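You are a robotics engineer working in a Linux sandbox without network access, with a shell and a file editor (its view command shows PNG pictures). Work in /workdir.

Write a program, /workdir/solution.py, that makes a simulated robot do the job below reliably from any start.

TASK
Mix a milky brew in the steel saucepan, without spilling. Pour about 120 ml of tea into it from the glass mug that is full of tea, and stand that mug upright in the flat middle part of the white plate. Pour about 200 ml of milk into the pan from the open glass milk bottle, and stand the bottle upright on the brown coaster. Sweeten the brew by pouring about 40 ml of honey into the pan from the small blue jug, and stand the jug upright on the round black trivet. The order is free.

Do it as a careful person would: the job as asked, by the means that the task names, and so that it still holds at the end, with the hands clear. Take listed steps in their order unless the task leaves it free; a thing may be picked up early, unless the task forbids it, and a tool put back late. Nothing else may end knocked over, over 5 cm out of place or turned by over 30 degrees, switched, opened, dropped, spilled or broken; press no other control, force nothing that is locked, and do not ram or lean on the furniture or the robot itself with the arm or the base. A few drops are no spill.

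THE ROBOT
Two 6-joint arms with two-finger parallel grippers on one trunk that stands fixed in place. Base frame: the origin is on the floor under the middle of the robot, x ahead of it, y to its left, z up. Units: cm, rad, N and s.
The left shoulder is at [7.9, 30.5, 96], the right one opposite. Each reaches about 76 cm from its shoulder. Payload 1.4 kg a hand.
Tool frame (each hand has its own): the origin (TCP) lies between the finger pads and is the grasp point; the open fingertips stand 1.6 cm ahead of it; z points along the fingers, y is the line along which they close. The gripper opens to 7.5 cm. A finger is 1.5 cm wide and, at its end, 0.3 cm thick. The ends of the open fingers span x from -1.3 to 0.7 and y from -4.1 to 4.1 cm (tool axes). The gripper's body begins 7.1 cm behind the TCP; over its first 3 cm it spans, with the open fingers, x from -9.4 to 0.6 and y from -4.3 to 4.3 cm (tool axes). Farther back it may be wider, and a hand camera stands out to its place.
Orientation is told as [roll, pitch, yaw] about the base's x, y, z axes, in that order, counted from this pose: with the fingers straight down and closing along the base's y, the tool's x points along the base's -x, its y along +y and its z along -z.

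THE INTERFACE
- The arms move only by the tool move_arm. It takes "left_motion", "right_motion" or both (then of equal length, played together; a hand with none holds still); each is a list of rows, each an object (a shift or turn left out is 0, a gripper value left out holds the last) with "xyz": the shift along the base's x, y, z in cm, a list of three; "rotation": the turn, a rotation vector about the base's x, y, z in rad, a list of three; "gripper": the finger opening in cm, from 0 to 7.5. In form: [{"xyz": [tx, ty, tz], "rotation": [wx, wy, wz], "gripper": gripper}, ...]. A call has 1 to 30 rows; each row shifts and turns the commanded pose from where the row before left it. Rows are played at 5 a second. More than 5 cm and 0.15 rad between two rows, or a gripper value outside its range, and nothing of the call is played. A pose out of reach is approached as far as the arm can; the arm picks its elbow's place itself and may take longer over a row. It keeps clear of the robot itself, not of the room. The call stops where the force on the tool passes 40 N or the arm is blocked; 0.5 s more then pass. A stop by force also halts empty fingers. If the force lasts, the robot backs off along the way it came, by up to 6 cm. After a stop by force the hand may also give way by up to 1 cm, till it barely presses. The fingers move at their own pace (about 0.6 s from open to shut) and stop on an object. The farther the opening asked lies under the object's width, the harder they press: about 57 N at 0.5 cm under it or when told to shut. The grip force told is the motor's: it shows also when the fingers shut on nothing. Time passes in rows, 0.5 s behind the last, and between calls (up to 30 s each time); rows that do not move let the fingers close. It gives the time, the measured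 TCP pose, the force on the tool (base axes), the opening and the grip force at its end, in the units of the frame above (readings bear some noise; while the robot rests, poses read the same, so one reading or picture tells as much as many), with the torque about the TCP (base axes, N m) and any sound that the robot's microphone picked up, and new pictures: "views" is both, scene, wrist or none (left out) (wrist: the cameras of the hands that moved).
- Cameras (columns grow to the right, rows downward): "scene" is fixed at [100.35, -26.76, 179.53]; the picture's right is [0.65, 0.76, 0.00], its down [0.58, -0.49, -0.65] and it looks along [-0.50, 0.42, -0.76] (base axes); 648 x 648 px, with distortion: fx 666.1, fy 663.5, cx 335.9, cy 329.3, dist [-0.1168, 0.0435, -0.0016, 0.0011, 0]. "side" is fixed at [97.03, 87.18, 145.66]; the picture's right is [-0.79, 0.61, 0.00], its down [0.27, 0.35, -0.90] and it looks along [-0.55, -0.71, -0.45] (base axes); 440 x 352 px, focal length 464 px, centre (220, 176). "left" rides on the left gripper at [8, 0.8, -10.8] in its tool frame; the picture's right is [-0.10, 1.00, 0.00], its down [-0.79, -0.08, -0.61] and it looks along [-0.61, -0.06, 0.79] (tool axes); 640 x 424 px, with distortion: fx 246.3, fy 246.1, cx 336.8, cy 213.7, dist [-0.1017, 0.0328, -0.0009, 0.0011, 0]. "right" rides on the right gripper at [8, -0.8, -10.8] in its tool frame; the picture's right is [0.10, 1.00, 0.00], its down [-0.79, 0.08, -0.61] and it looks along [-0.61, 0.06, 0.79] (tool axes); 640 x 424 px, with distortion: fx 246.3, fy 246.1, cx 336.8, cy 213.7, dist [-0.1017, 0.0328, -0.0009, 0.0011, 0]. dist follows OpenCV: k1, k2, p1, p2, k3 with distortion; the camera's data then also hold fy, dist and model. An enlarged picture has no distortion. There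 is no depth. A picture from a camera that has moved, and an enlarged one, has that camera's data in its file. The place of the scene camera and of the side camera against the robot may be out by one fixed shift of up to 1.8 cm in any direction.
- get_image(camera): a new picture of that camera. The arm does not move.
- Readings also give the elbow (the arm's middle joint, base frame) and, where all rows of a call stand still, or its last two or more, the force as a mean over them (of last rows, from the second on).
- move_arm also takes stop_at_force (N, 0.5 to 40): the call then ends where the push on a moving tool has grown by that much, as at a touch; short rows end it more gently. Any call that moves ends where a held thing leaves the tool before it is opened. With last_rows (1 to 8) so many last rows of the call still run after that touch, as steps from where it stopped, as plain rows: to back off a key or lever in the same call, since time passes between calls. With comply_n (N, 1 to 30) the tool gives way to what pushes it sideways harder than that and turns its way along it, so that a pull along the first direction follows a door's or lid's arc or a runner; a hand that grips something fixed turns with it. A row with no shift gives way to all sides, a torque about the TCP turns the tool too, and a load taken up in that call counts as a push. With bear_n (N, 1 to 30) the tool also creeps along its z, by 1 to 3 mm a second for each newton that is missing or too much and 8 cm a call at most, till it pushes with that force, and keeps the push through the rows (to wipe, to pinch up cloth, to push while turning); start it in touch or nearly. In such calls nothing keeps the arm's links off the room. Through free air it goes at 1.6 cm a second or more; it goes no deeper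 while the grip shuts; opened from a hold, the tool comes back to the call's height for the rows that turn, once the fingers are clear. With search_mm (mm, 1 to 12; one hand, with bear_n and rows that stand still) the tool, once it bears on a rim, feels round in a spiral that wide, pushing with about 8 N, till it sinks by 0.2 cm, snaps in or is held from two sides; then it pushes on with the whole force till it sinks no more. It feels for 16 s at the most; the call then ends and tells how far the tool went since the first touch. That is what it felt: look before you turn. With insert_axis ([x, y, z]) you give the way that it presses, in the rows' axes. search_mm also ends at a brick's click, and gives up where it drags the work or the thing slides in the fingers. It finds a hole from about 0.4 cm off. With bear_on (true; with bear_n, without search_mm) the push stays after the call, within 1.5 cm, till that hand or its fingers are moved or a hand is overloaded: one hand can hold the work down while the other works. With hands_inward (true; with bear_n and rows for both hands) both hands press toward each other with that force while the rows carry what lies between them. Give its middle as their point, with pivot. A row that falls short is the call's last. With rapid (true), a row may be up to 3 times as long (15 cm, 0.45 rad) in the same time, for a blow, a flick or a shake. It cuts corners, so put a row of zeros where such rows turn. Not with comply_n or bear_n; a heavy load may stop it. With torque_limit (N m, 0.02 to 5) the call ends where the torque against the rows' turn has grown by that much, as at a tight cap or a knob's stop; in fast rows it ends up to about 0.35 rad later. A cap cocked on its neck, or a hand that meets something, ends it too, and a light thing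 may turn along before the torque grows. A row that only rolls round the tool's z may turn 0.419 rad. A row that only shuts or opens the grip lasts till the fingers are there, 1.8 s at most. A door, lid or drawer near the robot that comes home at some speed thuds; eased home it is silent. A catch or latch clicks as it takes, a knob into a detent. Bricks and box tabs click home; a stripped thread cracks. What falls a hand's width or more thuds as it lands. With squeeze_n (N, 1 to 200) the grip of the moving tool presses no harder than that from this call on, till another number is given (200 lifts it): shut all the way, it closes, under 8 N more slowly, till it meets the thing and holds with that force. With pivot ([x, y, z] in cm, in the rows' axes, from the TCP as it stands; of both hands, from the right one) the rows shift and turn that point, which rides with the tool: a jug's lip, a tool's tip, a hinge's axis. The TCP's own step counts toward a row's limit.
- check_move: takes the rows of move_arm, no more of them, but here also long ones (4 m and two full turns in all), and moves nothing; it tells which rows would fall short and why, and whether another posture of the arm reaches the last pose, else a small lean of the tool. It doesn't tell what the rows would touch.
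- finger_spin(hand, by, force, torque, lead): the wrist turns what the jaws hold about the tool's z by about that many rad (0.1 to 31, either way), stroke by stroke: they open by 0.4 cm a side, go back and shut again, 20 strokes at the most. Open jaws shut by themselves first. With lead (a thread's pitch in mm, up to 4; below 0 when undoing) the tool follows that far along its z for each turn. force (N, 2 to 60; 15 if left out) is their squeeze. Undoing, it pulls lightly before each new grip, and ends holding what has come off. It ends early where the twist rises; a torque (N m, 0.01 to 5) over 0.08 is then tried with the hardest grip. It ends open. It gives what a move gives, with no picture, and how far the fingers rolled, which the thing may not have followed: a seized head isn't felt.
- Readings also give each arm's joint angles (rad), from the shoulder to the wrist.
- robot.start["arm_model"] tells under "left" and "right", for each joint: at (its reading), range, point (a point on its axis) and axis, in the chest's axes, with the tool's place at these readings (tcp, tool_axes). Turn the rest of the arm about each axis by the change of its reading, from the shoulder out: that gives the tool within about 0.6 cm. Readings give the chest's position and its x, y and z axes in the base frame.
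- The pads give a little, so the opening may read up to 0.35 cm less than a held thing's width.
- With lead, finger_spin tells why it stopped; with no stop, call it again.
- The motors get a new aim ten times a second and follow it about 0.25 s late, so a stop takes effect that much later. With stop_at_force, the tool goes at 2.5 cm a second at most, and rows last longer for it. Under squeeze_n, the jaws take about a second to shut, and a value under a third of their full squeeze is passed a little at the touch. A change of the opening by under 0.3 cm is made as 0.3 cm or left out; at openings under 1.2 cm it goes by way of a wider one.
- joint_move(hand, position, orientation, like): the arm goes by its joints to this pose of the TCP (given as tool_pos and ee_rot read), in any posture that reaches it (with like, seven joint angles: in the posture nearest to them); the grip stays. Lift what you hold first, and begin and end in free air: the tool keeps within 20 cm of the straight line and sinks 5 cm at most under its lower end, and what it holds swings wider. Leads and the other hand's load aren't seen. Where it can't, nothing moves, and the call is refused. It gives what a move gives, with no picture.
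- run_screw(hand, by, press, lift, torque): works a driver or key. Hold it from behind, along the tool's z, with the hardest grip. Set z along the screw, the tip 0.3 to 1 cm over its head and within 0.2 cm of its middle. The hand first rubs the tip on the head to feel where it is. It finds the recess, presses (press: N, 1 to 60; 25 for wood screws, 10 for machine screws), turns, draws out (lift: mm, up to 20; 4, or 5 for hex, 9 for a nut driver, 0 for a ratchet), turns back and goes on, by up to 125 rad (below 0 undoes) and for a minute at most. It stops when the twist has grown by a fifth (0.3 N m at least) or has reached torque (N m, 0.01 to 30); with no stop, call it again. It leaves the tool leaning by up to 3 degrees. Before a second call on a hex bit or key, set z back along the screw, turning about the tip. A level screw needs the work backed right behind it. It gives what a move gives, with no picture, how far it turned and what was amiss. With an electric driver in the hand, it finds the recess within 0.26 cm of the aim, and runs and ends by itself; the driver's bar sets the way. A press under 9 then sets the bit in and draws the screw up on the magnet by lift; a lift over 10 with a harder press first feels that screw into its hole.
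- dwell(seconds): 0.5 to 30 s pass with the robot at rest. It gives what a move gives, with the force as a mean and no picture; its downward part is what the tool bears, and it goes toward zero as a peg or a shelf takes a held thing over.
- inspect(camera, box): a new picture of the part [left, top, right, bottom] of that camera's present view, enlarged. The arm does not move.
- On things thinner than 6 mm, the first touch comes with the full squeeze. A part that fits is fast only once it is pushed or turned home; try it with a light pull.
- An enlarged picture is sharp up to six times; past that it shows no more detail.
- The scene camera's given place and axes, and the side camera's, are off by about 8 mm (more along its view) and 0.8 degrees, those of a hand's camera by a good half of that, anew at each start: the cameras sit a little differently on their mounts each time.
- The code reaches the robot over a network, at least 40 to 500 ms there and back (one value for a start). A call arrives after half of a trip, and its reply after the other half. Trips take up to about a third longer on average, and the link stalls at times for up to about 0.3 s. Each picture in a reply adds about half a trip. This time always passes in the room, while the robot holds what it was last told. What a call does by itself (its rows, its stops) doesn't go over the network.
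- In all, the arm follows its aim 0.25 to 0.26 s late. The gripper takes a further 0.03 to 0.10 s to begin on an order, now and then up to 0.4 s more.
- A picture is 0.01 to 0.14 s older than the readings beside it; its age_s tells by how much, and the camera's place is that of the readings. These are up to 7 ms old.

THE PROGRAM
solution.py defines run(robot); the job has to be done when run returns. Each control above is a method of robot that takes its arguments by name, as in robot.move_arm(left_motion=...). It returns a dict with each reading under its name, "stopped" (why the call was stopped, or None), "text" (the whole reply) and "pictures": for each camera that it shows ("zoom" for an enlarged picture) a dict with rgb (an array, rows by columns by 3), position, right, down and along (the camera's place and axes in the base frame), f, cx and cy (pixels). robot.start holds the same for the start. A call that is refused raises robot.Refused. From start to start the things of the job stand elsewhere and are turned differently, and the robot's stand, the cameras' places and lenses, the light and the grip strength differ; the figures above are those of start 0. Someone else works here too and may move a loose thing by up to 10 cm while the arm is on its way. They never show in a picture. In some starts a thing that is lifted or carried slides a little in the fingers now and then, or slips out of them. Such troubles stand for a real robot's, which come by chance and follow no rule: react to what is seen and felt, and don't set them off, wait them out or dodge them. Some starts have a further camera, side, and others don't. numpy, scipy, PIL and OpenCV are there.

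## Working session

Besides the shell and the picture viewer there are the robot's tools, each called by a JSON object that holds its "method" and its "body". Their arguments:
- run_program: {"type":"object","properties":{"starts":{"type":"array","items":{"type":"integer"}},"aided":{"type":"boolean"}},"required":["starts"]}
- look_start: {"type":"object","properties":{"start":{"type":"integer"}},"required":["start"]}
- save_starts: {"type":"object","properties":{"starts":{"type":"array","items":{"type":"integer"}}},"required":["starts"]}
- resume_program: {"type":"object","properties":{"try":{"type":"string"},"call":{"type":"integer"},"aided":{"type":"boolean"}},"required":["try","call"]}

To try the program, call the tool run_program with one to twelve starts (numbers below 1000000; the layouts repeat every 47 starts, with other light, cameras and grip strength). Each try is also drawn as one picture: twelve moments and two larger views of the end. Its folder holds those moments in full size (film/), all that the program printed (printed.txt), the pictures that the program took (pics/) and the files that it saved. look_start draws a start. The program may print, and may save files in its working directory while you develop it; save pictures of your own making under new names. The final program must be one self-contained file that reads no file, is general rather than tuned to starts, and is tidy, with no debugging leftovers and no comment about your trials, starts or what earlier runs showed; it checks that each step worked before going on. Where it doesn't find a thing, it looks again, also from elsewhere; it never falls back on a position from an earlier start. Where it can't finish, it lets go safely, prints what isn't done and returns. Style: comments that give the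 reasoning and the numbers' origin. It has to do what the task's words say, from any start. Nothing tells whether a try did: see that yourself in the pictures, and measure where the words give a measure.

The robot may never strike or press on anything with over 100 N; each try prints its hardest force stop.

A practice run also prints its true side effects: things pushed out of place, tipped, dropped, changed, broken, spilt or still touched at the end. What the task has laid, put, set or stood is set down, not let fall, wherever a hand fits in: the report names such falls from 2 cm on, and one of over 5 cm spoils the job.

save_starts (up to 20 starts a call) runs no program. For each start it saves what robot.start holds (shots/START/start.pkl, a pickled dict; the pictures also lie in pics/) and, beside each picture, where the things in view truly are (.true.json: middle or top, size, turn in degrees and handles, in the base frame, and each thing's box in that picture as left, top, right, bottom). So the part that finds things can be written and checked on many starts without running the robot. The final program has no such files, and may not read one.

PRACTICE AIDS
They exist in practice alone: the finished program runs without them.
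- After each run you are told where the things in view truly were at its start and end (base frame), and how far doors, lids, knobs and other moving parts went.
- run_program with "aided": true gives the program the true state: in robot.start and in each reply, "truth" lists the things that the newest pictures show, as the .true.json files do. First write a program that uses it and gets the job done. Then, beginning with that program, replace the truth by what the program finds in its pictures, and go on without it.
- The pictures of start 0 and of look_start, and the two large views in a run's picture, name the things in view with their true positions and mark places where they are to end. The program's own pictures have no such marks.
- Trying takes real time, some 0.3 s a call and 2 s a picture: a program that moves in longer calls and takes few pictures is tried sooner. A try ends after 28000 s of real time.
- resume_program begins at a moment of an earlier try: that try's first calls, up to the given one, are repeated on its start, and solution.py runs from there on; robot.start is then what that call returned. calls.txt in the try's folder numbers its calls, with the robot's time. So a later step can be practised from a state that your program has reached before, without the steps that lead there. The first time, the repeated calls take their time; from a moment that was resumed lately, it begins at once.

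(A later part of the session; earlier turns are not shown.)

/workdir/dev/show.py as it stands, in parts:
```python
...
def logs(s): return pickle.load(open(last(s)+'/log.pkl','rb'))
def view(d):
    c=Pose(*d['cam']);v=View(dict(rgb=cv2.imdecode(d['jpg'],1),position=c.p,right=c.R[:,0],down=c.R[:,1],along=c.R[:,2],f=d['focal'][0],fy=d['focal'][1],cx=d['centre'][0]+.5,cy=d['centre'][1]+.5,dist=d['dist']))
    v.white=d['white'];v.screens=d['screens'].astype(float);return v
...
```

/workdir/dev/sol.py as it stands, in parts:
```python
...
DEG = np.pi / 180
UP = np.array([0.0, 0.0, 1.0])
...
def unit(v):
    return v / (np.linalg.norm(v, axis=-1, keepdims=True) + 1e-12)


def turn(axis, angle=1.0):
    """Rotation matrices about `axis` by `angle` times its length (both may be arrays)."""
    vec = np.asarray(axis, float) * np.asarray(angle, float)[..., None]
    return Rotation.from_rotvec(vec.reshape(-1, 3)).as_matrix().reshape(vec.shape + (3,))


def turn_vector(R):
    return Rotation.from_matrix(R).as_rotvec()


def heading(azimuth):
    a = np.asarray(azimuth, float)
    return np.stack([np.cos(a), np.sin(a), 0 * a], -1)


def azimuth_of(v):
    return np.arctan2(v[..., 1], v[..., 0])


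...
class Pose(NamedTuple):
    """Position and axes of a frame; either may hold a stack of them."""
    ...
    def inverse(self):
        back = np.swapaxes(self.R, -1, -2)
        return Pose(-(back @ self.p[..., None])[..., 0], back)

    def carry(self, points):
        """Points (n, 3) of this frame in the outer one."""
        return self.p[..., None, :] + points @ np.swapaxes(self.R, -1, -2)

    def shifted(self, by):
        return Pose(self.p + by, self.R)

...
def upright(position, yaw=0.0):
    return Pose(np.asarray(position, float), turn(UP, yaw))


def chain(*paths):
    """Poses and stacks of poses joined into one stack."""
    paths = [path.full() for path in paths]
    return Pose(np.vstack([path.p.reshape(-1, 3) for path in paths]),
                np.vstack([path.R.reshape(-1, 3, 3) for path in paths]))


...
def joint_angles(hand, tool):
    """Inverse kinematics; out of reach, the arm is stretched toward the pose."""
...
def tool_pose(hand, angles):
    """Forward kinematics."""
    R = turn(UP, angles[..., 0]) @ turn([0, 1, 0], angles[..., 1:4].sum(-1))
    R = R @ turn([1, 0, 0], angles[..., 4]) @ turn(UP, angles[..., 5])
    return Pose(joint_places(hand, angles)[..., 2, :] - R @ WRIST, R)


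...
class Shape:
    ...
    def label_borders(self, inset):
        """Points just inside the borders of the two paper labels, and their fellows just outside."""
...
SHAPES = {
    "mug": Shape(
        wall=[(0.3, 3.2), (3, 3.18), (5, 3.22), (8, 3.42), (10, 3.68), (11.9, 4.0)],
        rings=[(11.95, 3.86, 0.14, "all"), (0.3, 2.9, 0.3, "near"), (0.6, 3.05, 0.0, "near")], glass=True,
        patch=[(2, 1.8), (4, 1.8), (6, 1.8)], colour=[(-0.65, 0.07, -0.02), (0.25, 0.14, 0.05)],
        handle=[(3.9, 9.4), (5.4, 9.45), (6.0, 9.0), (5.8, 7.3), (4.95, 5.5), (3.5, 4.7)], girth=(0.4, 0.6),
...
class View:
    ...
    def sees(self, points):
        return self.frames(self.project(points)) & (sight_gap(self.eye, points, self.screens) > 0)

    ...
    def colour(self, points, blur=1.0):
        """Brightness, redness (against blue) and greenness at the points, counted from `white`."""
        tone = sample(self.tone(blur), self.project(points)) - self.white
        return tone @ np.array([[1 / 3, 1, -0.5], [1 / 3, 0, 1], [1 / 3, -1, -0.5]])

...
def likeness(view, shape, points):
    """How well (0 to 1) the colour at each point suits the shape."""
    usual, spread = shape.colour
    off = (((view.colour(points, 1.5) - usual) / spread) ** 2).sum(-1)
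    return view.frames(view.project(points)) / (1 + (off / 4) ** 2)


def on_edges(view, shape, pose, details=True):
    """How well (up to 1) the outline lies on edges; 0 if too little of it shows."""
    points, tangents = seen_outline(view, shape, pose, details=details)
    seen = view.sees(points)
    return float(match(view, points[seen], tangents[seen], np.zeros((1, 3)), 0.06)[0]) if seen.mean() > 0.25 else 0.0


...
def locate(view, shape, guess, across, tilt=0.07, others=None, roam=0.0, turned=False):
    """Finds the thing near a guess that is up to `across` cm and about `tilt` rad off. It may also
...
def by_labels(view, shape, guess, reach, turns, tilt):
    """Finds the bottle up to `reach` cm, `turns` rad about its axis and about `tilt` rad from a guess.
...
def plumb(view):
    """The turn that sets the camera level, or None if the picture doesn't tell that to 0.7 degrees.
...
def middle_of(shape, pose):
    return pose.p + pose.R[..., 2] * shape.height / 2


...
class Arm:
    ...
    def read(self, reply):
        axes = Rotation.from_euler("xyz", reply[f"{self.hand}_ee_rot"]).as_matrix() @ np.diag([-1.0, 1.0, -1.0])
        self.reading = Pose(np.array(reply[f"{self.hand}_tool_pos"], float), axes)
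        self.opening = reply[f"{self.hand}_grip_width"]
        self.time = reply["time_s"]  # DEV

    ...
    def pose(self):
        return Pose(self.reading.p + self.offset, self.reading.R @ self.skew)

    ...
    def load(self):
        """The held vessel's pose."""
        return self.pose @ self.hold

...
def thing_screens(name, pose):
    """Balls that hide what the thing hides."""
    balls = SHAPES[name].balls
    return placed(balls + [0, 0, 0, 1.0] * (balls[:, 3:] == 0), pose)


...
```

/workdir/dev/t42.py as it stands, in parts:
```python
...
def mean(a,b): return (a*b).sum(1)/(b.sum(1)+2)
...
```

```bash
cd /workdir/dev; grep -n "roam\|others" ../src/*.py | cut -c1-150; cat > t54.py <<'EOF'
from show import *
import re
sh=SHAPES['bottle']
def contrast(view,pose,inset=0.12):
    inner, outer = pose.carry(sh.label_borders(inset))
    seen = view.sees(inner) & (((outer - pose.p) * [1, 1, 0] * unit(view.eye - outer)).sum(1) > 0.25 * sh.width)
    if not seen.any(): return 0,0
    redder = view.colour(outer[seen], 0.75) - view.colour(inner[seen], 0.75)
    return np.tanh(redder[..., 1] / 0.3).sum() / (seen.sum() + 2),seen.sum()
def parts(v,p):
    patch=p.carry(sh.patch);pl=v.sees(patch)
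    return (on_edges(v,sh,p,False),likeness(v,sh,patch[pl]).mean() if pl.any() else .5,*contrast(v,p))
rows=[];rng=np.random.default_rng(0)
for r in sorted(glob.glob('/workdir/runs/030*')):
    r=r.split('/')[-1];L,V=logs(r);txt=open(f'/workdir/runs/{r}/out.txt').read()
    maperr={m[0]:np.array(m[1].split(),float) for m in re.findall(r'^map (\w+) \[(.*?)\]',txt,re.M)};last=None
    for i,d in enumerate(V):
        if d['name']!='bottle' or d['tag'].split()[-1] not in('scene','side') or d['call']<25: continue
        T=[t for t in L[d['call']-1][2].get('truth') or [] if 'bottle' in t['name']]
        if not T: continue
        t=T[0];key=(d['tag'],tuple(t['centre']))
        if key==last: continue
        last=key
        v=view(d);tp=upright(np.array(t['centre'])-9.4*UP+maperr['bottle'],t['yaw']*DEG)
        g=Pose(*d['load']) if 'load' in d else upright(tp.p+rng.normal(0,.7,3)*[1,1,0],t['yaw']*DEG+rng.normal(0,.07))
        tilt=0.04 if 'load' in d else 0.015
        a,sa=locate(v,sh,g,2.0,tilt);a2,sa2=by_labels(v,sh,a,0.8,10*DEG,tilt);b,sb=by_labels(v,sh,g,2.5,10*DEG,tilt)
        def err(p):
            e=middle_of(sh,p)-middle_of(sh,tp);ray=unit(middle_of(sh,tp)-v.eye);return np.linalg.norm(e-ray*(ray@e))
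        side=unit(np.cross(tp.p-v.eye,UP));gf=g.shifted(side*5.5*rng.choice([-1,1]));f,sf=by_labels(v,sh,gf,2.0,10*DEG,tilt);f2,_=locate(v,sh,gf,1.5,tilt)
        rows.append((r,i,d['tag'],[(err(p),*parts(v,p)) for p in (a,a2,b,f,f2)]))
        print(r[4:],i,d['tag'],*['| e%.1f %.2f %.2f %.2f n%d'%x for x in rows[-1][3]][:4],flush=True)
pickle.dump(rows,open('/tmp/t54.pkl','wb'))
EOF
time python3 t54.py
```

```text
../src/d_vision.py:245:def candidates(view, shape, tiles, shifts, slack, count, others=None):
../src/d_vision.py:248:    Places that one of the things `others` takes up are left out."""
../src/d_vision.py:255:        for name, pose in (others or {}).items():
../src/d_vision.py:270:def locate(view, shape, guess, across, tilt=0.07, others=None, roam=0.0, turned=False):
../src/d_vision.py:272:    have been moved `roam` cm over the worktop, or `turned`. Gives its pose and judge's verdict."""
../src/d_vision.py:276:    across = max(across, 3.0 * (roam > 0))
../src/d_vision.py:280:    tiles = [guess.shifted(by) for by in grid(span(roam, 5), span(roam, 5), [0]) if np.hypot(*by[:2]) < roam + 3]
../src/d_vision.py:282:    for pose in candidates(view, shape, tiles, shifts, 0.8 * step, 3 + 2 * (roam > 0), others):
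../src/f_robot.py:223:        others = without(self.things, name, *[job.mat for vessel, job in JOBS.items() if vessel == name],
../src/f_robot.py:225:        for guess in candidates(view, SHAPES[name], tiles, grid(span(7, 0.5), span(7, 0.5), [0]), 0.3, 4, others):
start18 35 verify side | e1.2 0.44 0.70 0.21 n24 | e1.2 0.44 0.72 0.26 n26 | e0.9 0.43 0.70 0.11 n29 | e4.9 0.05 0.13 0.12 n29
start28 25 verify scene | e0.2 0.36 0.95 0.31 n21 | e0.2 0.39 0.96 0.30 n24 | e0.3 0.36 0.96 0.31 n23 | e4.6 0.19 0.73 0.04 n15
start28 111 load side | e1.1 0.48 0.93 0.67 n32 | e1.1 0.48 0.92 0.67 n32 | e1.2 0.43 0.92 0.69 n32 | e4.6 0.16 0.41 0.18 n31
start28 120 load scene | e0.6 0.46 0.58 0.75 n26 | e0.6 0.47 0.56 0.76 n25 | e0.7 0.39 0.58 0.61 n26 | e6.6 0.04 0.50 0.05 n24
start28 121 verify scene | e0.4 0.38 0.38 0.20 n22 | e0.4 0.41 0.35 0.25 n22 | e0.4 0.44 0.24 0.37 n19 | e4.8 0.03 0.60 0.06 n11
start30 90 load scene | e0.4 0.60 0.83 0.40 n9 | e0.4 0.60 0.84 0.33 n9 | e0.3 0.50 0.82 0.36 n14 | e5.2 0.00 0.50 0.30 n7
start30 99 load scene | e0.1 0.60 0.31 0.00 n0 | e0.1 0.60 0.31 0.00 n0 | e1.0 0.09 0.23 0.00 n0 | e6.5 -0.01 0.16 0.00 n0
start30 100 verify scene | e0.1 0.69 0.83 0.00 n0 | e0.1 0.69 0.83 0.00 n0 | e0.4 0.38 0.77 0.00 n0 | e5.5 -0.00 0.05 0.00 n0
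start30 114 load scene | e0.4 0.58 0.78 0.39 n8 | e0.4 0.58 0.79 0.40 n8 | e0.8 0.42 0.86 0.28 n8 | e6.8 0.14 0.39 0.03 n17
start30 120 load scene | e1.2 0.34 0.65 0.01 n22 | e0.4 0.41 0.72 0.51 n20 | e1.0 0.31 0.81 0.49 n19 | e6.2 0.11 0.21 0.08 n12
start30 129 load scene | e0.2 0.58 0.16 0.59 n15 | e0.2 0.58 0.16 0.59 n15 | e0.2 0.60 0.16 0.51 n14 | e8.2 0.16 0.18 0.02 n16
start30 130 verify scene | e0.3 0.52 0.52 0.08 n15 | e0.4 0.54 0.53 0.30 n13 | e0.4 0.52 0.53 0.26 n13 | e5.9 -0.01 0.26 0.03 n17
start31 106 load side | e0.2 0.44 0.91 0.52 n22 | e0.2 0.46 0.92 0.55 n24 | e0.2 0.43 0.92 0.53 n24 | e6.9 0.25 0.76 -0.04 n30
start31 119 load side | e0.9 0.30 0.43 0.12 n20 | e0.1 0.28 0.43 0.59 n22 | e0.2 0.30 0.44 0.58 n19 | e4.7 0.04 0.84 0.14 n29
start31 120 verify scene | e0.2 0.43 0.76 0.02 n18 | e0.2 0.50 0.70 0.00 n17 | e0.2 0.37 0.72 0.03 n18 | e4.0 0.01 0.40 0.24 n21
start32 27 verify side | e0.5 0.21 0.80 0.30 n14 | e0.4 0.19 0.80 0.36 n14 | e0.4 0.19 0.80 0.44 n13 | e3.9 0.01 0.69 0.14 n13
start32 38 verify scene | e3.0 0.28 0.35 -0.01 n23 | e2.9 0.28 0.24 0.03 n23 | e0.2 0.00 0.50 0.37 n18 | e5.6 0.00 0.50 -0.03 n11
start32 53 verify side | e0.4 0.18 0.52 0.29 n14 | e0.4 0.19 0.50 0.36 n14 | e0.4 0.18 0.50 0.42 n13 | e5.0 0.08 0.51 0.00 n2
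start32 131 load scene | e0.8 0.33 0.50 -0.13 n10 | e0.4 0.58 0.50 0.48 n11 | e0.4 0.59 0.50 0.47 n11 | e5.1 0.00 0.50 0.06 n13
start32 132 load side | e0.7 0.42 0.90 0.34 n17 | e0.7 0.42 0.87 0.51 n17 | e0.7 0.41 0.88 0.37 n17 | e6.0 0.23 0.92 0.12 n24
start32 143 load scene | e3.9 0.03 0.34 -0.04 n15 | e4.7 0.07 0.24 -0.02 n17 | e0.8 0.47 0.02 0.04 n1 | e3.7 0.04 0.50 -0.00 n4
start32 144 load side | e0.7 0.36 0.42 0.52 n18 | e0.7 0.39 0.54 0.49 n17 | e0.7 0.37 0.48 0.50 n18 | e4.8 0.12 0.50 0.05 n16
start32 145 verify scene | e0.6 0.56 0.57 0.16 n27 | e0.7 0.56 0.57 0.27 n27 | e0.7 0.56 0.58 0.24 n27 | e3.9 -0.02 0.27 0.25 n27
start32 160 load scene | e0.7 0.21 0.07 -0.11 n10 | e0.7 0.53 0.02 0.41 n11 | e0.7 0.53 0.02 0.41 n11 | e4.6 0.09 0.50 -0.01 n6
start32 161 load side | e0.8 0.36 0.34 0.33 n21 | e0.7 0.37 0.35 0.56 n20 | e0.7 0.40 0.38 0.33 n20 | e2.9 0.03 0.76 0.18 n25
start32 162 verify scene | e0.6 0.51 0.58 0.22 n27 | e0.7 0.49 0.51 0.31 n27 | e0.7 0.49 0.58 0.28 n27 | e4.2 -0.02 0.26 0.19 n27
start33 22 verify scene | e0.9 0.36 0.58 0.17 n26 | e0.2 0.47 0.32 0.44 n26 | e0.2 0.48 0.27 0.38 n28 | e5.3 0.07 0.33 0.14 n30
start33 26 verify side | e0.4 0.40 0.93 0.26 n19 | e0.4 0.40 0.93 0.34 n19 | e0.4 0.39 0.93 0.29 n19 | e3.3 0.00 0.67 0.18 n22
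start33 30 verify scene | e0.9 0.36 0.62 0.08 n25 | e0.3 0.45 0.34 0.43 n26 | e0.2 0.47 0.30 0.50 n28 | e5.4 0.08 0.33 -0.02 n30
start36 24 verify side | e0.0 0.30 0.89 0.01 n15 | e1.0 0.29 0.73 0.38 n12 | e1.0 0.30 0.76 0.41 n13 | e4.6 0.02 0.34 0.06 n19
start36 26 verify scene | e0.9 0.51 0.50 0.18 n18 | e0.9 0.54 0.50 0.24 n19 | e0.1 0.00 0.50 0.19 n13 | e3.9 0.00 0.50 0.15 n8
start36 41 verify side | e0.1 0.31 0.88 0.14 n14 | e0.9 0.30 0.77 0.32 n12 | e1.0 0.27 0.76 0.31 n12 | e4.0 0.01 0.48 0.21 n13
start36 115 load side | e0.9 0.31 0.71 0.06 n29 | e0.9 0.32 0.61 -0.00 n29 | e0.1 0.21 0.48 0.53 n30 | e6.0 -0.02 0.52 0.11 n32
start36 125 load scene | e1.1 0.09 0.02 0.02 n22 | e0.5 0.30 0.02 -0.02 n25 | e0.3 0.41 0.04 0.27 n25 | e0.4 0.41 0.04 0.28 n26
start36 126 load side | e0.3 0.40 0.30 0.61 n32 | e0.3 0.43 0.31 0.61 n31 | e0.6 0.39 0.26 0.21 n34 | e5.4 0.15 0.54 0.04 n26
start36 127 verify scene | e0.3 0.56 0.38 0.12 n22 | e0.3 0.58 0.39 0.15 n22 | e0.9 0.29 0.65 0.31 n22 | e5.6 0.04 0.21 -0.06 n10
start38 104 load side | e0.1 0.40 0.66 0.68 n31 | e0.1 0.43 0.66 0.68 n29 | e0.2 0.34 0.66 0.68 n29 | e2.5 0.04 0.52 0.13 n31
start38 115 load scene | e0.3 0.57 0.16 0.00 n0 | e0.3 0.57 0.16 0.00 n0 | e1.3 0.14 0.18 0.00 n0 | e5.8 -0.02 0.18 0.00 n0
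start38 116 verify scene | e0.2 0.68 0.73 0.00 n0 | e0.2 0.68 0.73 0.00 n0 | e1.1 0.09 0.65 0.00 n0 | e4.5 0.01 0.14 0.00 n0
start39 29 verify scene | e0.0 0.46 0.99 0.27 n18 | e0.1 0.53 0.99 0.25 n19 | e0.1 0.50 0.99 0.25 n19 | e4.1 0.09 0.40 0.15 n18
start39 109 load scene | e0.1 0.58 0.50 0.68 n15 | e0.1 0.60 0.50 0.68 n15 | e0.1 0.63 0.50 0.68 n15 | e4.2 0.09 0.70 0.04 n28
start39 122 load scene | e0.4 0.37 0.36 0.20 n38 | e0.4 0.44 0.39 0.77 n38 | e0.2 0.34 0.45 0.70 n38 | e6.4 0.01 0.56 0.02 n30
start39 123 load side | e0.6 0.48 0.66 0.13 n28 | e0.5 0.50 0.48 0.74 n22 | e0.5 0.53 0.50 0.73 n21 | e3.6 0.08 0.12 0.15 n25
start39 124 verify scene | e0.4 0.44 0.52 0.25 n30 | e0.4 0.50 0.50 0.29 n29 | e0.3 0.39 0.52 0.30 n30 | e5.2 0.00 0.67 0.24 n30
start40 137 verify scene | e0.1 0.72 0.81 0.00 n0 | e0.1 0.72 0.81 0.00 n0 | e0.7 0.19 0.84 0.00 n0 | e6.1 -0.03 0.22 0.00 n0
start40 151 load scene | e0.5 0.51 0.50 0.22 n6 | e0.4 0.55 1.00 0.18 n5 | e0.5 0.51 1.00 0.22 n6 | e5.3 -0.01 0.50 -0.10 n2
start40 160 load scene | e0.4 0.56 0.12 0.00 n0 | e0.4 0.56 0.12 0.00 n0 | e1.2 0.11 0.16 0.00 n0 | e4.7 0.05 0.10 0.00 n0
start40 161 verify scene | e0.3 0.69 0.67 0.00 n0 | e0.3 0.69 0.67 0.00 n0 | e0.2 0.42 0.54 0.00 n0 | e5.4 -0.01 0.08 0.00 n0
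start41 152 load side | e0.0 0.71 0.47 0.00 n0 | e0.0 0.71 0.47 0.00 n0 | e1.4 -0.01 0.42 0.00 n0 | e6.6 -0.07 0.13 0.00 n0
start41 163 load scene | e0.3 0.47 0.54 0.61 n17 | e0.5 0.48 0.48 0.75 n17 | e0.5 0.48 0.48 0.78 n16 | e4.4 0.00 0.50 0.18 n10
start41 164 verify scene | e0.5 0.49 0.63 0.24 n22 | e0.4 0.53 0.61 0.17 n20 | e0.5 0.49 0.62 0.20 n22 | e5.3 0.03 0.15 -0.15 n25
start42 16 verify scene | e0.1 0.45 0.97 0.25 n31 | e0.0 0.49 0.96 0.31 n30 | e0.1 0.46 0.96 0.32 n32 | e5.6 -0.02 0.08 0.07 n31
start42 24 verify side | e0.4 0.33 0.54 0.33 n13 | e0.4 0.35 0.55 0.32 n13 | e0.3 0.36 0.55 0.34 n13 | e5.7 0.02 0.50 0.02 n1
start42 50 verify scene | e0.1 0.44 0.96 0.30 n26 | e0.0 0.47 0.94 0.38 n26 | e0.0 0.46 0.94 0.36 n27 | e5.3 -0.01 0.08 0.05 n30
start42 66 verify side | e1.0 0.29 0.81 0.08 n24 | e0.5 0.31 0.58 0.29 n24 | e0.5 0.35 0.54 0.28 n24 | e3.0 0.02 0.68 0.06 n18
start42 71 verify scene | e0.1 0.45 0.96 0.24 n30 | e0.0 0.47 0.96 0.33 n32 | e0.0 0.47 0.96 0.35 n30 | e5.3 -0.03 0.09 0.09 n32
start42 83 verify side | e0.5 0.36 0.54 0.14 n30 | e0.5 0.38 0.53 0.19 n26 | e0.5 0.35 0.51 0.24 n28 | e3.7 0.02 0.59 0.11 n13
start42 103 verify scene | e0.1 0.46 0.97 0.27 n30 | e0.0 0.48 0.96 0.33 n30 | e0.1 0.46 0.96 0.34 n31 | e3.0 0.03 0.70 0.22 n30
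start42 119 load scene | e0.2 0.48 0.82 0.56 n16 | e0.2 0.51 0.84 0.60 n16 | e0.2 0.55 0.75 0.56 n15 | e4.4 0.03 0.16 0.18 n28
start42 130 load scene | e0.4 0.37 0.14 0.75 n21 | e0.4 0.39 0.16 0.72 n21 | e0.4 0.36 0.13 0.76 n21 | e4.1 0.04 0.27 0.12 n24
start42 131 load side | e0.8 0.42 0.32 0.53 n28 | e0.8 0.44 0.37 0.52 n27 | e0.8 0.44 0.40 0.52 n27 | e3.0 0.06 0.25 0.19 n31
start42 132 verify scene | e0.5 0.44 0.40 0.23 n30 | e0.5 0.45 0.38 0.44 n24 | e0.5 0.44 0.38 0.33 n30 | e6.3 0.06 0.39 0.05 n29
real	1m4.562s
user	1m4.042s
sys	0m0.982s
```

```bash
cd /workdir/runs; grep -v "^   #" 030_start32/out.txt | cut -c1-130 | grep -v "^hold\|^amber\|^resect" | grep -B7 -A3 "^Trouble" | head -70; grep "^map" 030_start32/out.txt
```

```text
home [ 0.18 -0.05 -0.19] [-0.3  -0.24] 0.94
home [-0.15  0.1   0.  ] [-0.13 -0.03] 0.98
shut jug 6.09
put jug [71.19 -8.18 91.8 ] 2.14
travel (-0.3, 2.8, 2.7) 3
doubt coaster side 0.79 [ 0.5 -1.  -0. ] 0.83
  found (array([ 0.35, -1.26,  0.  ]), 0) 0.87
Trouble: not where it was: coaster
put jug [71.19 -8.18 91.8 ] 2.14
travel (0.3, 2.2, 0.9) 3
doubt coaster scene 0.9 [-0.36  1.06  0.  ] 1.0
  found (array([-0.36,  1.26,  0.  ]), 0) 0.89
Trouble: not where it was: coaster
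put jug [71.19 -8.18 91.8 ] 2.14
travel (-0.5, 3.0, 0.9) 1
load side [-0.61 -2.57  0.  ] [ 2.08 -2.17] [ 0.15 -0.16] 1.06
--
confirm jug scene [0.07 2.07 0.  ] -1.5495408377736426 0.91
errand mug 0.98 left 6.0 True [42.65 -4.95 90.  ]
travel (0.2, 2.2, 5.0) 2
plumb [2.82 0.28 0.  ]
aim [-0.44  0.54  0.35] [-0.23  0.08] -0.050198647144296935 0.57
home [-0.06 -0.1   0.04] [0.29 0.27] 0.63
home [ 0.6  -0.34  0.17] [-0.06 -0.08] 0.23
Trouble: the left hand has lost sight of the mug
travel (-0.5, 3.0, 5.0) 1
confirm mug scene [0.53 1.33 0.  ] 0.08894722784087034 0.94
hand left [-0.    1.15  2.34] [ 0.42  0.05 -0.01] [-13.07   2.81   4.19]
map trivet [ 1.19 -0.18  0.  ] 90
map plate [ 0.33 -0.35  0.  ] -130
map pan [ 1.03 -0.11  0.  ] -1
map jug [0.62 0.01 0.  ] -1
map bottle [1.23 0.41 0.  ] -91
map coaster [0.87 0.12 0.  ] -111
map mug [ 0.76 -0.13  0.  ] -20
```

```bash
cd /workdir/runs; grep -v "^   #" 030_start31/out.txt | cut -c1-130 | grep  "^amber\|^hold jug\|^load\|^down\|^confirm\|^map\|^put\|^top\|^pour\|^aim\|^gauge" | head -75
```

```text
map trivet [-1.45  0.2   0.  ] 90
map plate [-0.56  0.56  0.  ] 178
map pan [-0.97 -0.59  0.  ] 0
map jug [-0.45 -0.31  0.  ] 1
map bottle [-0.89 -0.97  0.  ] -89
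map coaster [-0.6  -1.16  0.  ] -101
map mug [-0.63  0.04  0.  ] -3
aim [-0.18  1.82  0.66] [1.38 0.76] -1.4691811030761828 0.99
hold jug [0. 0. 0.] [0. 0. 0.] [0.48 0.43] 6.08
hold jug [0. 0. 0.] [0. 0. 0.] [0.49 0.43] 6.08
hold jug [0. 0. 0.] [0. 0. 0.] [0.49 0.43] 6.08
put jug [41.59 21.73 90.  ] 2.14
hold jug [0. 0. 0.] [0. 0. 0.] [0.51 0.46] 6.08
load scene [-0.07 -0.07  0.  ] [ 1.5  -2.59] [-0.22 -0.14] 0.7
down [-0.06  0.15 -0.14] [-0.14 -0.51] -0.2
confirm jug scene [-0.01 -0.06  0.  ] 1.9322675160684457 0.81
aim [ 0.39  0.48 -0.54] [ 2.52 -6.2 ] 2.5667974803189963 0.95
hold jug [-0.03  0.17  0.21] [-0.31  0.16 -0.11] [0.63 0.49] 6.03
hold jug [-0.03  0.17  0.21] [-0.31  0.16 -0.11] [0.61 0.62] 6.03
hold jug [-0.03  0.17  0.21] [-0.31  0.16 -0.11] [0.61 0.61] 6.03
pour jug 2.04
hold jug [0.01 0.05 0.18] [-0.63  0.4  -0.45] [0.63 0.51] 6.03
load side [-0.66 -2.45  0.  ] [-27.36  -1.86] [-28.35  -0.21] 0.91
hold jug [ 2.28 -0.14 -0.63] [ 0.31 13.72 -0.01] [0.83 0.15] 6.0
amber 57 44.3 0.0
hold jug [ 2.28 -0.14 -0.63] [ 0.31 13.72 -0.01] [0.81 0.78] 6.0
amber 59 58.8 0.0
hold jug [ 2.28 -0.14 -0.63] [ 0.31 13.72 -0.01] [0.8  0.76] 6.0
amber 61 60.8 0.0
hold jug [ 2.28 -0.14 -0.63] [ 0.31 13.72 -0.01] [0.77 0.71] 6.0
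amber 63 62.9 0.0
hold jug [ 2.28 -0.14 -0.63] [ 0.31 13.72 -0.01] [0.73 0.7 ] 6.0
amber 65 64.7 0.0
hold jug [ 2.28 -0.14 -0.63] [ 0.31 13.72 -0.01] [0.72 0.7 ] 6.0
amber 67 66.8 0.14
hold jug [ 2.28 -0.14 -0.63] [ 0.31 13.72 -0.01] [0.71 0.66] 6.0
amber 69 68.9 0.25
hold jug [ 2.28 -0.14 -0.63] [ 0.31 13.72 -0.01] [0.7  0.64] 6.0
amber 71 70.7 0.19
hold jug [ 2.44 -0.19 -0.71] [ 0.34 14.12  0.12] [0.71 0.63] 6.0
amber 73 72.5 0.24
hold jug [ 2.44 -0.19 -0.71] [ 0.34 14.12  0.12] [0.67 0.66] 6.0
amber 75 75.0 0.22
hold jug [ 2.64 -0.14 -1.02] [ 0.27 14.32  0.2 ] [0.77 0.59] 6.0
hold jug [ 2.64 -0.14 -1.02] [ 0.27 14.32  0.2 ] [0.79 0.78] 6.0
top jug 92.0 read 93.7
hold jug [ 2.36 -0.14 -0.75] [ 0.5  14.3   0.34] [0.88 0.59] 6.0
put jug [41.59 21.73 90.  ] 2.18
hold jug [ 2.65 -0.05 -1.05] [ 0.39 16.3   0.36] [0.7  0.54] 5.97
load side [0.16 2.25 0.  ] [ 2.1  -0.13] [ 1.57 -0.94] 0.88
down [-0.16  0.09  0.08] [-0.66 -0.03] -0.0
confirm jug scene [ 0.03 -0.14  0.  ] -1.1113624509213826 0.8
aim [0.24 0.38 0.96] [-3.96  0.42] 0.6161687435663833 0.95
hold jug [ 0.  0. -0.] [0. 0. 0.] [0.6  0.56] 6.1
hold jug [ 0.   -0.07  0.01] [-0.08 -0.2   0.22] [0.69 0.57] 6.08
hold jug [ 0.   -0.07  0.01] [-0.08 -0.2   0.22] [0.7  0.69] 6.08
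put jug [71.04  6.17 91.8 ] 1.07
hold jug [0.01 0.01 0.09] [-0.06 -0.47  0.13] [0.68 0.59] 6.08
load side [-0.61 -0.56  0.  ] [-7.76 10.72] [-8.93  8.9 ] 0.94
down [-0.03 -0.21 -0.01] [-0.43  0.01] -2.4
confirm jug scene [-0.64  1.83  0.  ] 8.694512290171314 0.82
aim [-0.75 -0.81  0.22] [ 0.1  -0.08] 3.5187665125397367 0.61
pour mug 1.89
load side [-0.21 -0.85  0.  ] [1.12 2.09] [-0.43 -0.13] 0.79
gauge mug 205 199 [0.69 0.16]
top mug 61.3 read 60.6
gauge mug 133 158 [0.73 0.18]
top mug 71.6 read 71.3
gauge mug 82 86 [0.63 0.31]
put mug [ 47.34 -13.94  90.8 ] 2.19
load side [ 0.52 -0.96  0.  ] [ 0.89 -0.5 ] [ 0.18 -0.22] 0.62
down [ 0.16 -0.39  0.5 ] [-1.    1.03] -0.4
confirm mug scene [-0.57  2.22  0.  ] 5.6662246011010025 0.9
aim [ 0.2  -0.53 -0.01] [ 1.   -0.81] 1.1272060230644172 0.89
pour bottle 1.59
```

```bash
cd /workdir/dev; cat > t55.py <<'EOF'
from show import *
import re
OFF={'mug':[1.2,0,6.05],'jug':[1.85,0,5],'bottle':[0,0,9.4]};TN={'mug':'glass mug','jug':'milk jug','bottle':'glass milk bottle'}
def rd(r,h): return Pose(np.array(r[h+'_tool_pos'],float),Rotation.from_euler("xyz", r[f"{h}_ee_rot"]).as_matrix() @ np.diag([-1.0, 1.0, -1.0]))
D={}
for r in sorted(glob.glob('/workdir/runs/029*')+glob.glob('/workdir/runs/030*')):
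    r=r.split('/')[-1];L,V=logs(r)
    for i,d in enumerate(V):
        if d['tag']!='hold': continue
        h=L[d['call']-1][1]['camera'];n=d['name']
        rep=next(x[2] for x in L[d['call']-1::-1] if h+'_tool_pos' in x[2])
        hold=Pose(*d['tool']).inverse()@Pose(*d['pose']);bel=Pose(*d['pose']).carry(np.array([OFF[n]]))[0]
        T=[t for t in L[d['call']-1][2].get('truth') or [] if t['name']==TN[n] and np.linalg.norm(np.array(t['centre'])-bel)<7]
        if not T: continue
        t=T[0];R=rd(rep,h)
        D.setdefault((r,h),[]).append(dict(i=i,n=n,read=tuple(R),hold=tuple(hold),c=np.array(t['centre']),tilt=t['tilt'],yaw=t['yaw'],bel=bel,lifted=t['foot_top_z'][0]>92))
pickle.dump(D,open('/tmp/t55.pkl','wb'))
EOF
python3 t55.py; cat > t56.py <<'EOF'
from show import *
OFF={'mug':[1.2,0,6.05],'jug':[1.85,0,5],'bottle':[0,0,9.4]}
D=pickle.load(open('/tmp/t55.pkl','rb'))
for (r,h),X in D.items():
    Y=[]
    for x in X:
        if not Y or np.linalg.norm(x['c']-Y[-1]['c'])>1.5: Y.append(x)
    if len(Y)<8: continue
    R=chain(*[Pose(*x['read']) for x in Y]);q=joint_angles(h,R);P=np.array([Pose(*x['hold']).carry(np.array([OFF[x['n']]]))[0] for x in Y]);ax=np.array([x['hold'][1][:,2] for x in Y])
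    C=np.array([x['c'] for x in Y]);tilt=np.array([x['tilt'] for x in Y])
    def pred(x,mode):
        T=tool_pose(h,q+x[:6]*DEG*(mode>0))@Pose(x[6:9]*(mode!=1),turn(x[9:12]*DEG*(mode!=1)))
        return T.p+(T.R@P[...,None])[...,0]+x[12:15]*(mode==0),np.arccos((T.R@ax[...,None])[:,2,0])/DEG
    out=[]
    for mode in (0,1,2):
        def f(x):
            c,t=pred(x,mode);return np.r_[(c-C).ravel()/.3,(t-tilt)/2,x/([3]*6+[1]*3+[3]*3+[2]*3)]
        x=least_squares(f,np.zeros(15)+.01).x;c,t=pred(x,mode);out.append('%.2f/%.1f'%(np.sqrt(((c-C)**2).sum(1).mean()),np.std(t-tilt)))
        if mode==1: x1=x
    c,t=pred(np.zeros(15),0);B=np.array([x['bel'] for x in Y])-C
    print(r[:11],h[0],len(Y),'raw %.2f max %.1f'%(np.sqrt(((c-C)**2).sum(1).mean()),np.linalg.norm(c-C,axis=1).max()),'believed sd %.2f'%np.sqrt(B.var(0).sum()),'tool+base,joints,joints+tool',*out,x1[:6].round(1),x[6:12].round(1))
EOF
python3 t56.py
```

```text
029_start14 l 10 raw 0.87 max 1.4 believed sd 0.66 tool+base,joints,joints+tool 0.38/2.6 0.44/3.1 0.28/2.6 [ 0.6 -0.4  1.3  0.   0.8 -0.4] [ 0.6  0.6 -0.1  1.6 -1.2 -0.5]
029_start15 l 12 raw 0.75 max 1.1 believed sd 0.68 tool+base,joints,joints+tool 0.41/0.9 0.49/2.3 0.42/0.8 [-0.1 -0.   0.8 -0.3 -0.3  2.7] [ 0.6  0.1  0.1 -0.4 -3.3  1.8]
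029_start20 l 16 raw 0.82 max 1.2 believed sd 0.96 tool+base,joints,joints+tool 0.51/2.1 0.47/3.4 0.48/2.1 [ 0.  -0.6  1.4 -0.2 -0.1  1.6] [ 0.6  0.4  0.1  0.9 -2.5  1.6]
029_start22 l 10 raw 1.00 max 1.7 believed sd 0.70 tool+base,joints,joints+tool 0.51/1.7 0.71/2.3 0.56/1.5 [ 1.  -2.   2.4 -2.7  1.7 -2.9] [ 0.4  0.1 -0.4  2.4 -3.6 -1.1]
029_start23 l 10 raw 0.69 max 1.1 believed sd 0.48 tool+base,joints,joints+tool 0.29/0.9 0.35/2.5 0.27/0.8 [-0.2 -1.4  2.3 -1.3 -0.3 -1. ] [ 0.5  0.  -0.2 -0.  -2.2 -0.4]
030_start18 l 18 raw 2.25 max 3.7 believed sd 1.92 tool+base,joints,joints+tool 0.87/0.9 0.61/2.3 0.29/0.8 [ 0.2  2.3 -1.6  3.2 -0.1  3.5] [ 0.3  0.2 -0.8  0.2 -3.6 -1. ]
030_start28 r 26 raw 0.89 max 1.7 believed sd 1.00 tool+base,joints,joints+tool 0.53/2.2 0.59/3.2 0.53/2.2 [-0.   0.2  0.1  0.9  0.3 -1.3] [ 0.3  0.4 -0.1 -0.5 -3.2 -0.5]
030_start30 l 28 raw 1.92 max 3.1 believed sd 1.25 tool+base,joints,joints+tool 0.85/2.6 0.78/2.7 0.76/1.6 [-0.1  1.9 -0.9  2.4 -1.4 -6.3] [ 0.3 -0.   0.5  0.8 -2.2 -3.3]
030_start31 l 21 raw 0.65 max 1.1 believed sd 1.13 tool+base,joints,joints+tool 0.46/1.7 0.45/2.9 0.43/1.6 [ 0.9 -0.2  0.7 -0.1  1.9 -2.1] [ 0.2 -0.2 -0.1  0.3 -3.3 -0.2]
030_start32 r 13 raw 1.08 max 1.5 believed sd 0.41 tool+base,joints,joints+tool 0.32/1.1 0.26/0.7 0.23/0.7 [-0.3  1.3 -0.9  1.8  0.1  0.7] [ 0.4  0.   0.2 -0.8 -0.2  0.1]
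030_start32 l 20 raw 1.16 max 1.7 believed sd 1.03 tool+base,joints,joints+tool 0.43/1.9 0.40/2.5 0.35/1.7 [-0.6  0.7  0.1  0.9 -2.2 -2.4] [ 0.6  0.1 -0.   0.3 -1.5 -1.4]
030_start33 l 14 raw 0.45 max 0.7 believed sd 0.32 tool+base,joints,joints+tool 0.21/1.2 0.35/2.7 0.22/1.2 [ 0.3 -1.1  1.2 -0.8  0.6  1.1] [ 0.2  0.  -0.4  0.4 -3.1  0.2]
030_start36 l 17 raw 0.77 max 1.1 believed sd 1.28 tool+base,joints,joints+tool 0.32/1.5 0.33/2.5 0.28/1.4 [-0.2 -0.1  1.  -0.  -1.2 -2.4] [ 0.3 -0.1 -0.1  0.8 -2.3 -1.2]
030_start36 r 9 raw 1.14 max 1.4 believed sd 0.83 tool+base,joints,joints+tool 0.19/0.7 0.28/0.4 0.23/0.5 [-0.9  0.7  0.6 -0.1 -0.9  3.3] [ 0.3  0.5  0.1 -0.2  0.3  1.6]
030_start38 r 12 raw 0.39 max 0.8 believed sd 0.40 tool+base,joints,joints+tool 0.21/0.5 0.24/0.5 0.20/0.5 [ 0.4  0.5 -0.3 -0.1  1.1 -1.9] [ 0.4  0.2  0.1  1.5  0.7 -0.8]
030_start38 l 16 raw 0.74 max 1.1 believed sd 0.74 tool+base,joints,joints+tool 0.33/1.3 0.44/2.4 0.32/1.3 [ 0.1 -0.4  0.9  0.3  0.1 -0.5] [ 0.4  0.1 -0.3  0.6 -2.   0.3]
030_start39 r 14 raw 0.71 max 1.1 believed sd 0.57 tool+base,joints,joints+tool 0.36/1.0 0.38/1.5 0.35/1.0 [-0.5  0.3  0.4  0.  -1.1 -0.1] [ 0.4 -0.2  0.1  0.8 -1.2  0.4]
030_start39 l 10 raw 0.68 max 1.2 believed sd 0.48 tool+base,joints,joints+tool 0.38/1.6 0.42/3.3 0.29/1.6 [-0.7 -0.6  0.9 -0.3 -0.4  2.3] [ 0.2  0.1 -0.4  0.  -3.6  0.9]
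030_start40 l 28 raw 0.62 max 1.1 believed sd 0.82 tool+base,joints,joints+tool 0.35/1.0 0.40/2.7 0.31/0.9 [ 0.  -0.3  0.9 -0.2 -0.4 -1.7] [ 0.2  0.  -0.1  0.6 -3.9 -1.1]
030_start41 l 18 raw 0.81 max 2.1 believed sd 0.82 tool+base,joints,joints+tool 0.43/1.4 0.55/2.7 0.43/1.4 [-0.2 -1.8  2.4 -1.2 -0.1 -0.8] [ 0.3  0.  -0.3 -0.3 -3.  -1. ]
030_start42 l 12 raw 0.74 max 1.1 believed sd 1.04 tool+base,joints,joints+tool 0.32/1.4 0.43/2.9 0.29/1.4 [ 0.1 -0.4  1.1 -0.   0.1  0. ] [ 0.8  0.4 -0.1  0.3 -1.9 -0. ]
030_start42 r 8 raw 1.04 max 1.2 believed sd 0.80 tool+base,joints,joints+tool 0.23/0.5 0.28/0.5 0.24/0.6 [-0.1  1.1  0.1 -0.1 -0.6 -1.2] [ 0.4  0.4  0.  -0.1  0.7 -0.5]
```

```bash
cd /workdir/dev; cat > t57.py <<'EOF'
from show import *
D=pickle.load(open('/tmp/t55.pkl','rb'))
for (r,h),X in D.items():
    if r[:3]!='030': continue
    L,V=logs(r);last=None;row=[]
    for x in X:
        if x['n']=='jug' or (last is not None and np.linalg.norm(x['c']-last)<1.5): continue
        last=x['c'];d=V[x['i']];v=view(d);load=Pose(*d['pose']);T=Pose(*d['tool'])
        v.screens=np.vstack([v.screens,thing_screens(x['n'],load)])
        tw=plumb(v)
        if tw is None: row.append(f"{x['n'][0]}T{x['tilt']} b{np.arccos(load.R[2,2])/DEG:.0f} -");continue
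        w=turn_vector(tw)/DEG;fw=heading(azimuth_of(T.R[:,2]));left=np.cross(UP,fw)
        row.append(f"{x['n'][0]}T{x['tilt']} b{np.arccos(load.R[2,2])/DEG:.0f} p{np.arccos((tw@load.R)[2,2])/DEG:.0f}({w@left:.1f},{w@fw:.1f})")
    print(r[4:],h[0],' | '.join(row[:9]),flush=True)
EOF
time python3 t57.py
```

```text
start18 r 
start18 l 
start28 r mT0 b0 - | mT1 b0 p1(0.4,0.1) | mT1 b1 p1(-0.1,-1.0) | mT6 b0 p1(-0.3,-0.9) | mT8 b1 - | mT0 b0 - | mT1 b0 p1(0.5,-0.1) | mT2 b1 p2(-0.1,-1.4) | mT2 b1 p1(-0.2,-1.3)
start30 r 
start30 l mT0 b0 - | mT3 b2 p3(1.0,-0.2) | mT6 b0 p7(3.8,-6.3) | mT5 b0 - | bT4 b4 p4(0.6,-0.1) | bT5 b5 p6(0.6,-0.5) | bT0 b1 p2(0.8,0.0) | bT9 b9 p10(1.4,0.8) | bT0 b1 p1(0.7,-0.4)
start31 r 
start31 l mT0 bnan - | mT3 b1 p2(0.2,0.3) | mT2 b0 p2(-1.1,-1.9) | mT3 b0 p1(0.7,-0.3) | bT2 b1 - | bT4 b3 - | bT1 b2 - | bT6 b1 p3(-1.7,-1.4)
start32 r mT0 b0 p0(0.1,0.2) | mT1 b1 p2(0.8,-0.1) | mT1 b1 p2(1.0,-1.1) | mT0 bnan p1(-0.5,0.4) | mT2 b2 p2(-0.0,0.5) | mT1 b0 p1(-0.0,1.0)
start32 l mT0 b0 p0(-0.3,-0.1) | mT2 b1 p1(0.3,0.3) | mT0 b0 - | mT0 b0 p0(0.3,0.4) | bT3 b4 p4(-0.1,-0.2) | bT4 b5 - | bT4 b1 p4(-0.4,3.8) | bT4 b1 p4(0.1,3.7) | bT4 b1 p3(-1.0,3.3)
start33 r 
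start33 l 
start36 l mT0 bnan p0(-0.0,0.2) | mT2 b1 p2(0.3,0.1) | mT1 b0 - | mT1 b0 p1(0.3,-0.0) | bT4 b4 p5(0.6,0.0) | bT5 b5 p6(1.0,-0.0) | bT1 b1 p2(1.3,0.5) | bT1 b1 p2(1.1,0.6) | bT3 b1 p2(0.6,-1.0)
start36 r mT0 bnan p0(0.0,-0.0) | mT1 b1 p1(0.6,-0.3) | mT1 b0 p1(0.4,-0.2) | mT0 bnan p0(0.2,-0.1) | mT1 b1 p1(0.3,0.2) | mT1 b0 p0(-0.1,0.6)
start38 r mT0 bnan p0(0.3,0.0) | mT1 b0 p1(0.9,-0.3) | mT1 b1 p1(0.7,-0.3) | mT0 bnan p0(-0.1,-0.1) | mT1 b1 p1(0.0,-0.0) | mT1 b0 p0(-0.4,0.4)
start38 l mT0 bnan p0(0.2,0.2) | mT2 b2 p2(0.4,0.3) | mT0 b0 - | mT1 b0 p1(0.3,0.3) | bT3 b4 p5(0.5,0.0) | bT5 b7 p8(0.9,0.1) | bT3 b0 p1(1.0,-0.5) | bT3 b0 p1(0.5,-0.7) | bT4 b1 p2(-0.7,-1.1)
start39 r mT0 b0 p1(1.0,-0.3) | mT2 b1 p2(0.9,0.1) | mT3 b1 p4(2.4,-1.5) | mT2 b1 p3(2.2,0.3) | bT4 b5 p5(-0.1,0.3) | bT4 b5 p5(0.6,0.2) | bT3 b1 - | bT4 b1 -
start39 l 
start40 r 
start40 l mT1 bnan p0(0.0,0.4) | mT3 b2 p2(-0.8,0.5) | mT3 b0 p2(1.9,-0.9) | mT2 b0 p2(1.8,-1.0) | mT3 b0 p1(1.7,0.0) | bT3 b4 p5(0.6,-0.0) | bT4 b6 p7(0.4,-0.4) | bT4 b4 p5(0.8,0.3) | bT5 b5 p6(1.0,-0.1)
start41 r 
start41 l mT0 b0 - | mT3 b2 - | mT1 b0 p1(0.3,1.0) | mT2 b0 - | bT4 b5 - | bT5 b5 - | bT2 b2 - | bT2 b3 - | bT4 b1 p3(1.7,0.1)
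start42 l bT4 b4 p4(0.3,-0.1) | bT5 b5 p6(0.6,-0.3) | bT2 b0 p1(0.6,1.4) | bT1 b0 p1(0.4,-0.1)
start42 r mT0 bnan p1(-0.2,-0.5) | mT1 b0 p0(0.1,-0.2) | mT1 b0 - | mT1 b0 p1(1.2,-0.3) | mT1 b0 p1(-0.7,-0.7)/workdir/dev/t57.py:11: RuntimeWarning: invalid value encountered in arccos
  if tw is None: row.append(f"{x['n'][0]}T{x['tilt']} b{np.arccos(load.R[2,2])/DEG:.0f} -");continue
/workdir/dev/t57.py:13: RuntimeWarning: invalid value encountered in arccos
  row.append(f"{x['n'][0]}T{x['tilt']} b{np.arccos(load.R[2,2])/DEG:.0f} p{np.arccos((tw@load.R)[2,2])/DEG:.0f}({w@left:.1f},{w@fw:.1f})")

real	0m26.986s
user	0m40.412s
sys	0m3.540s
```

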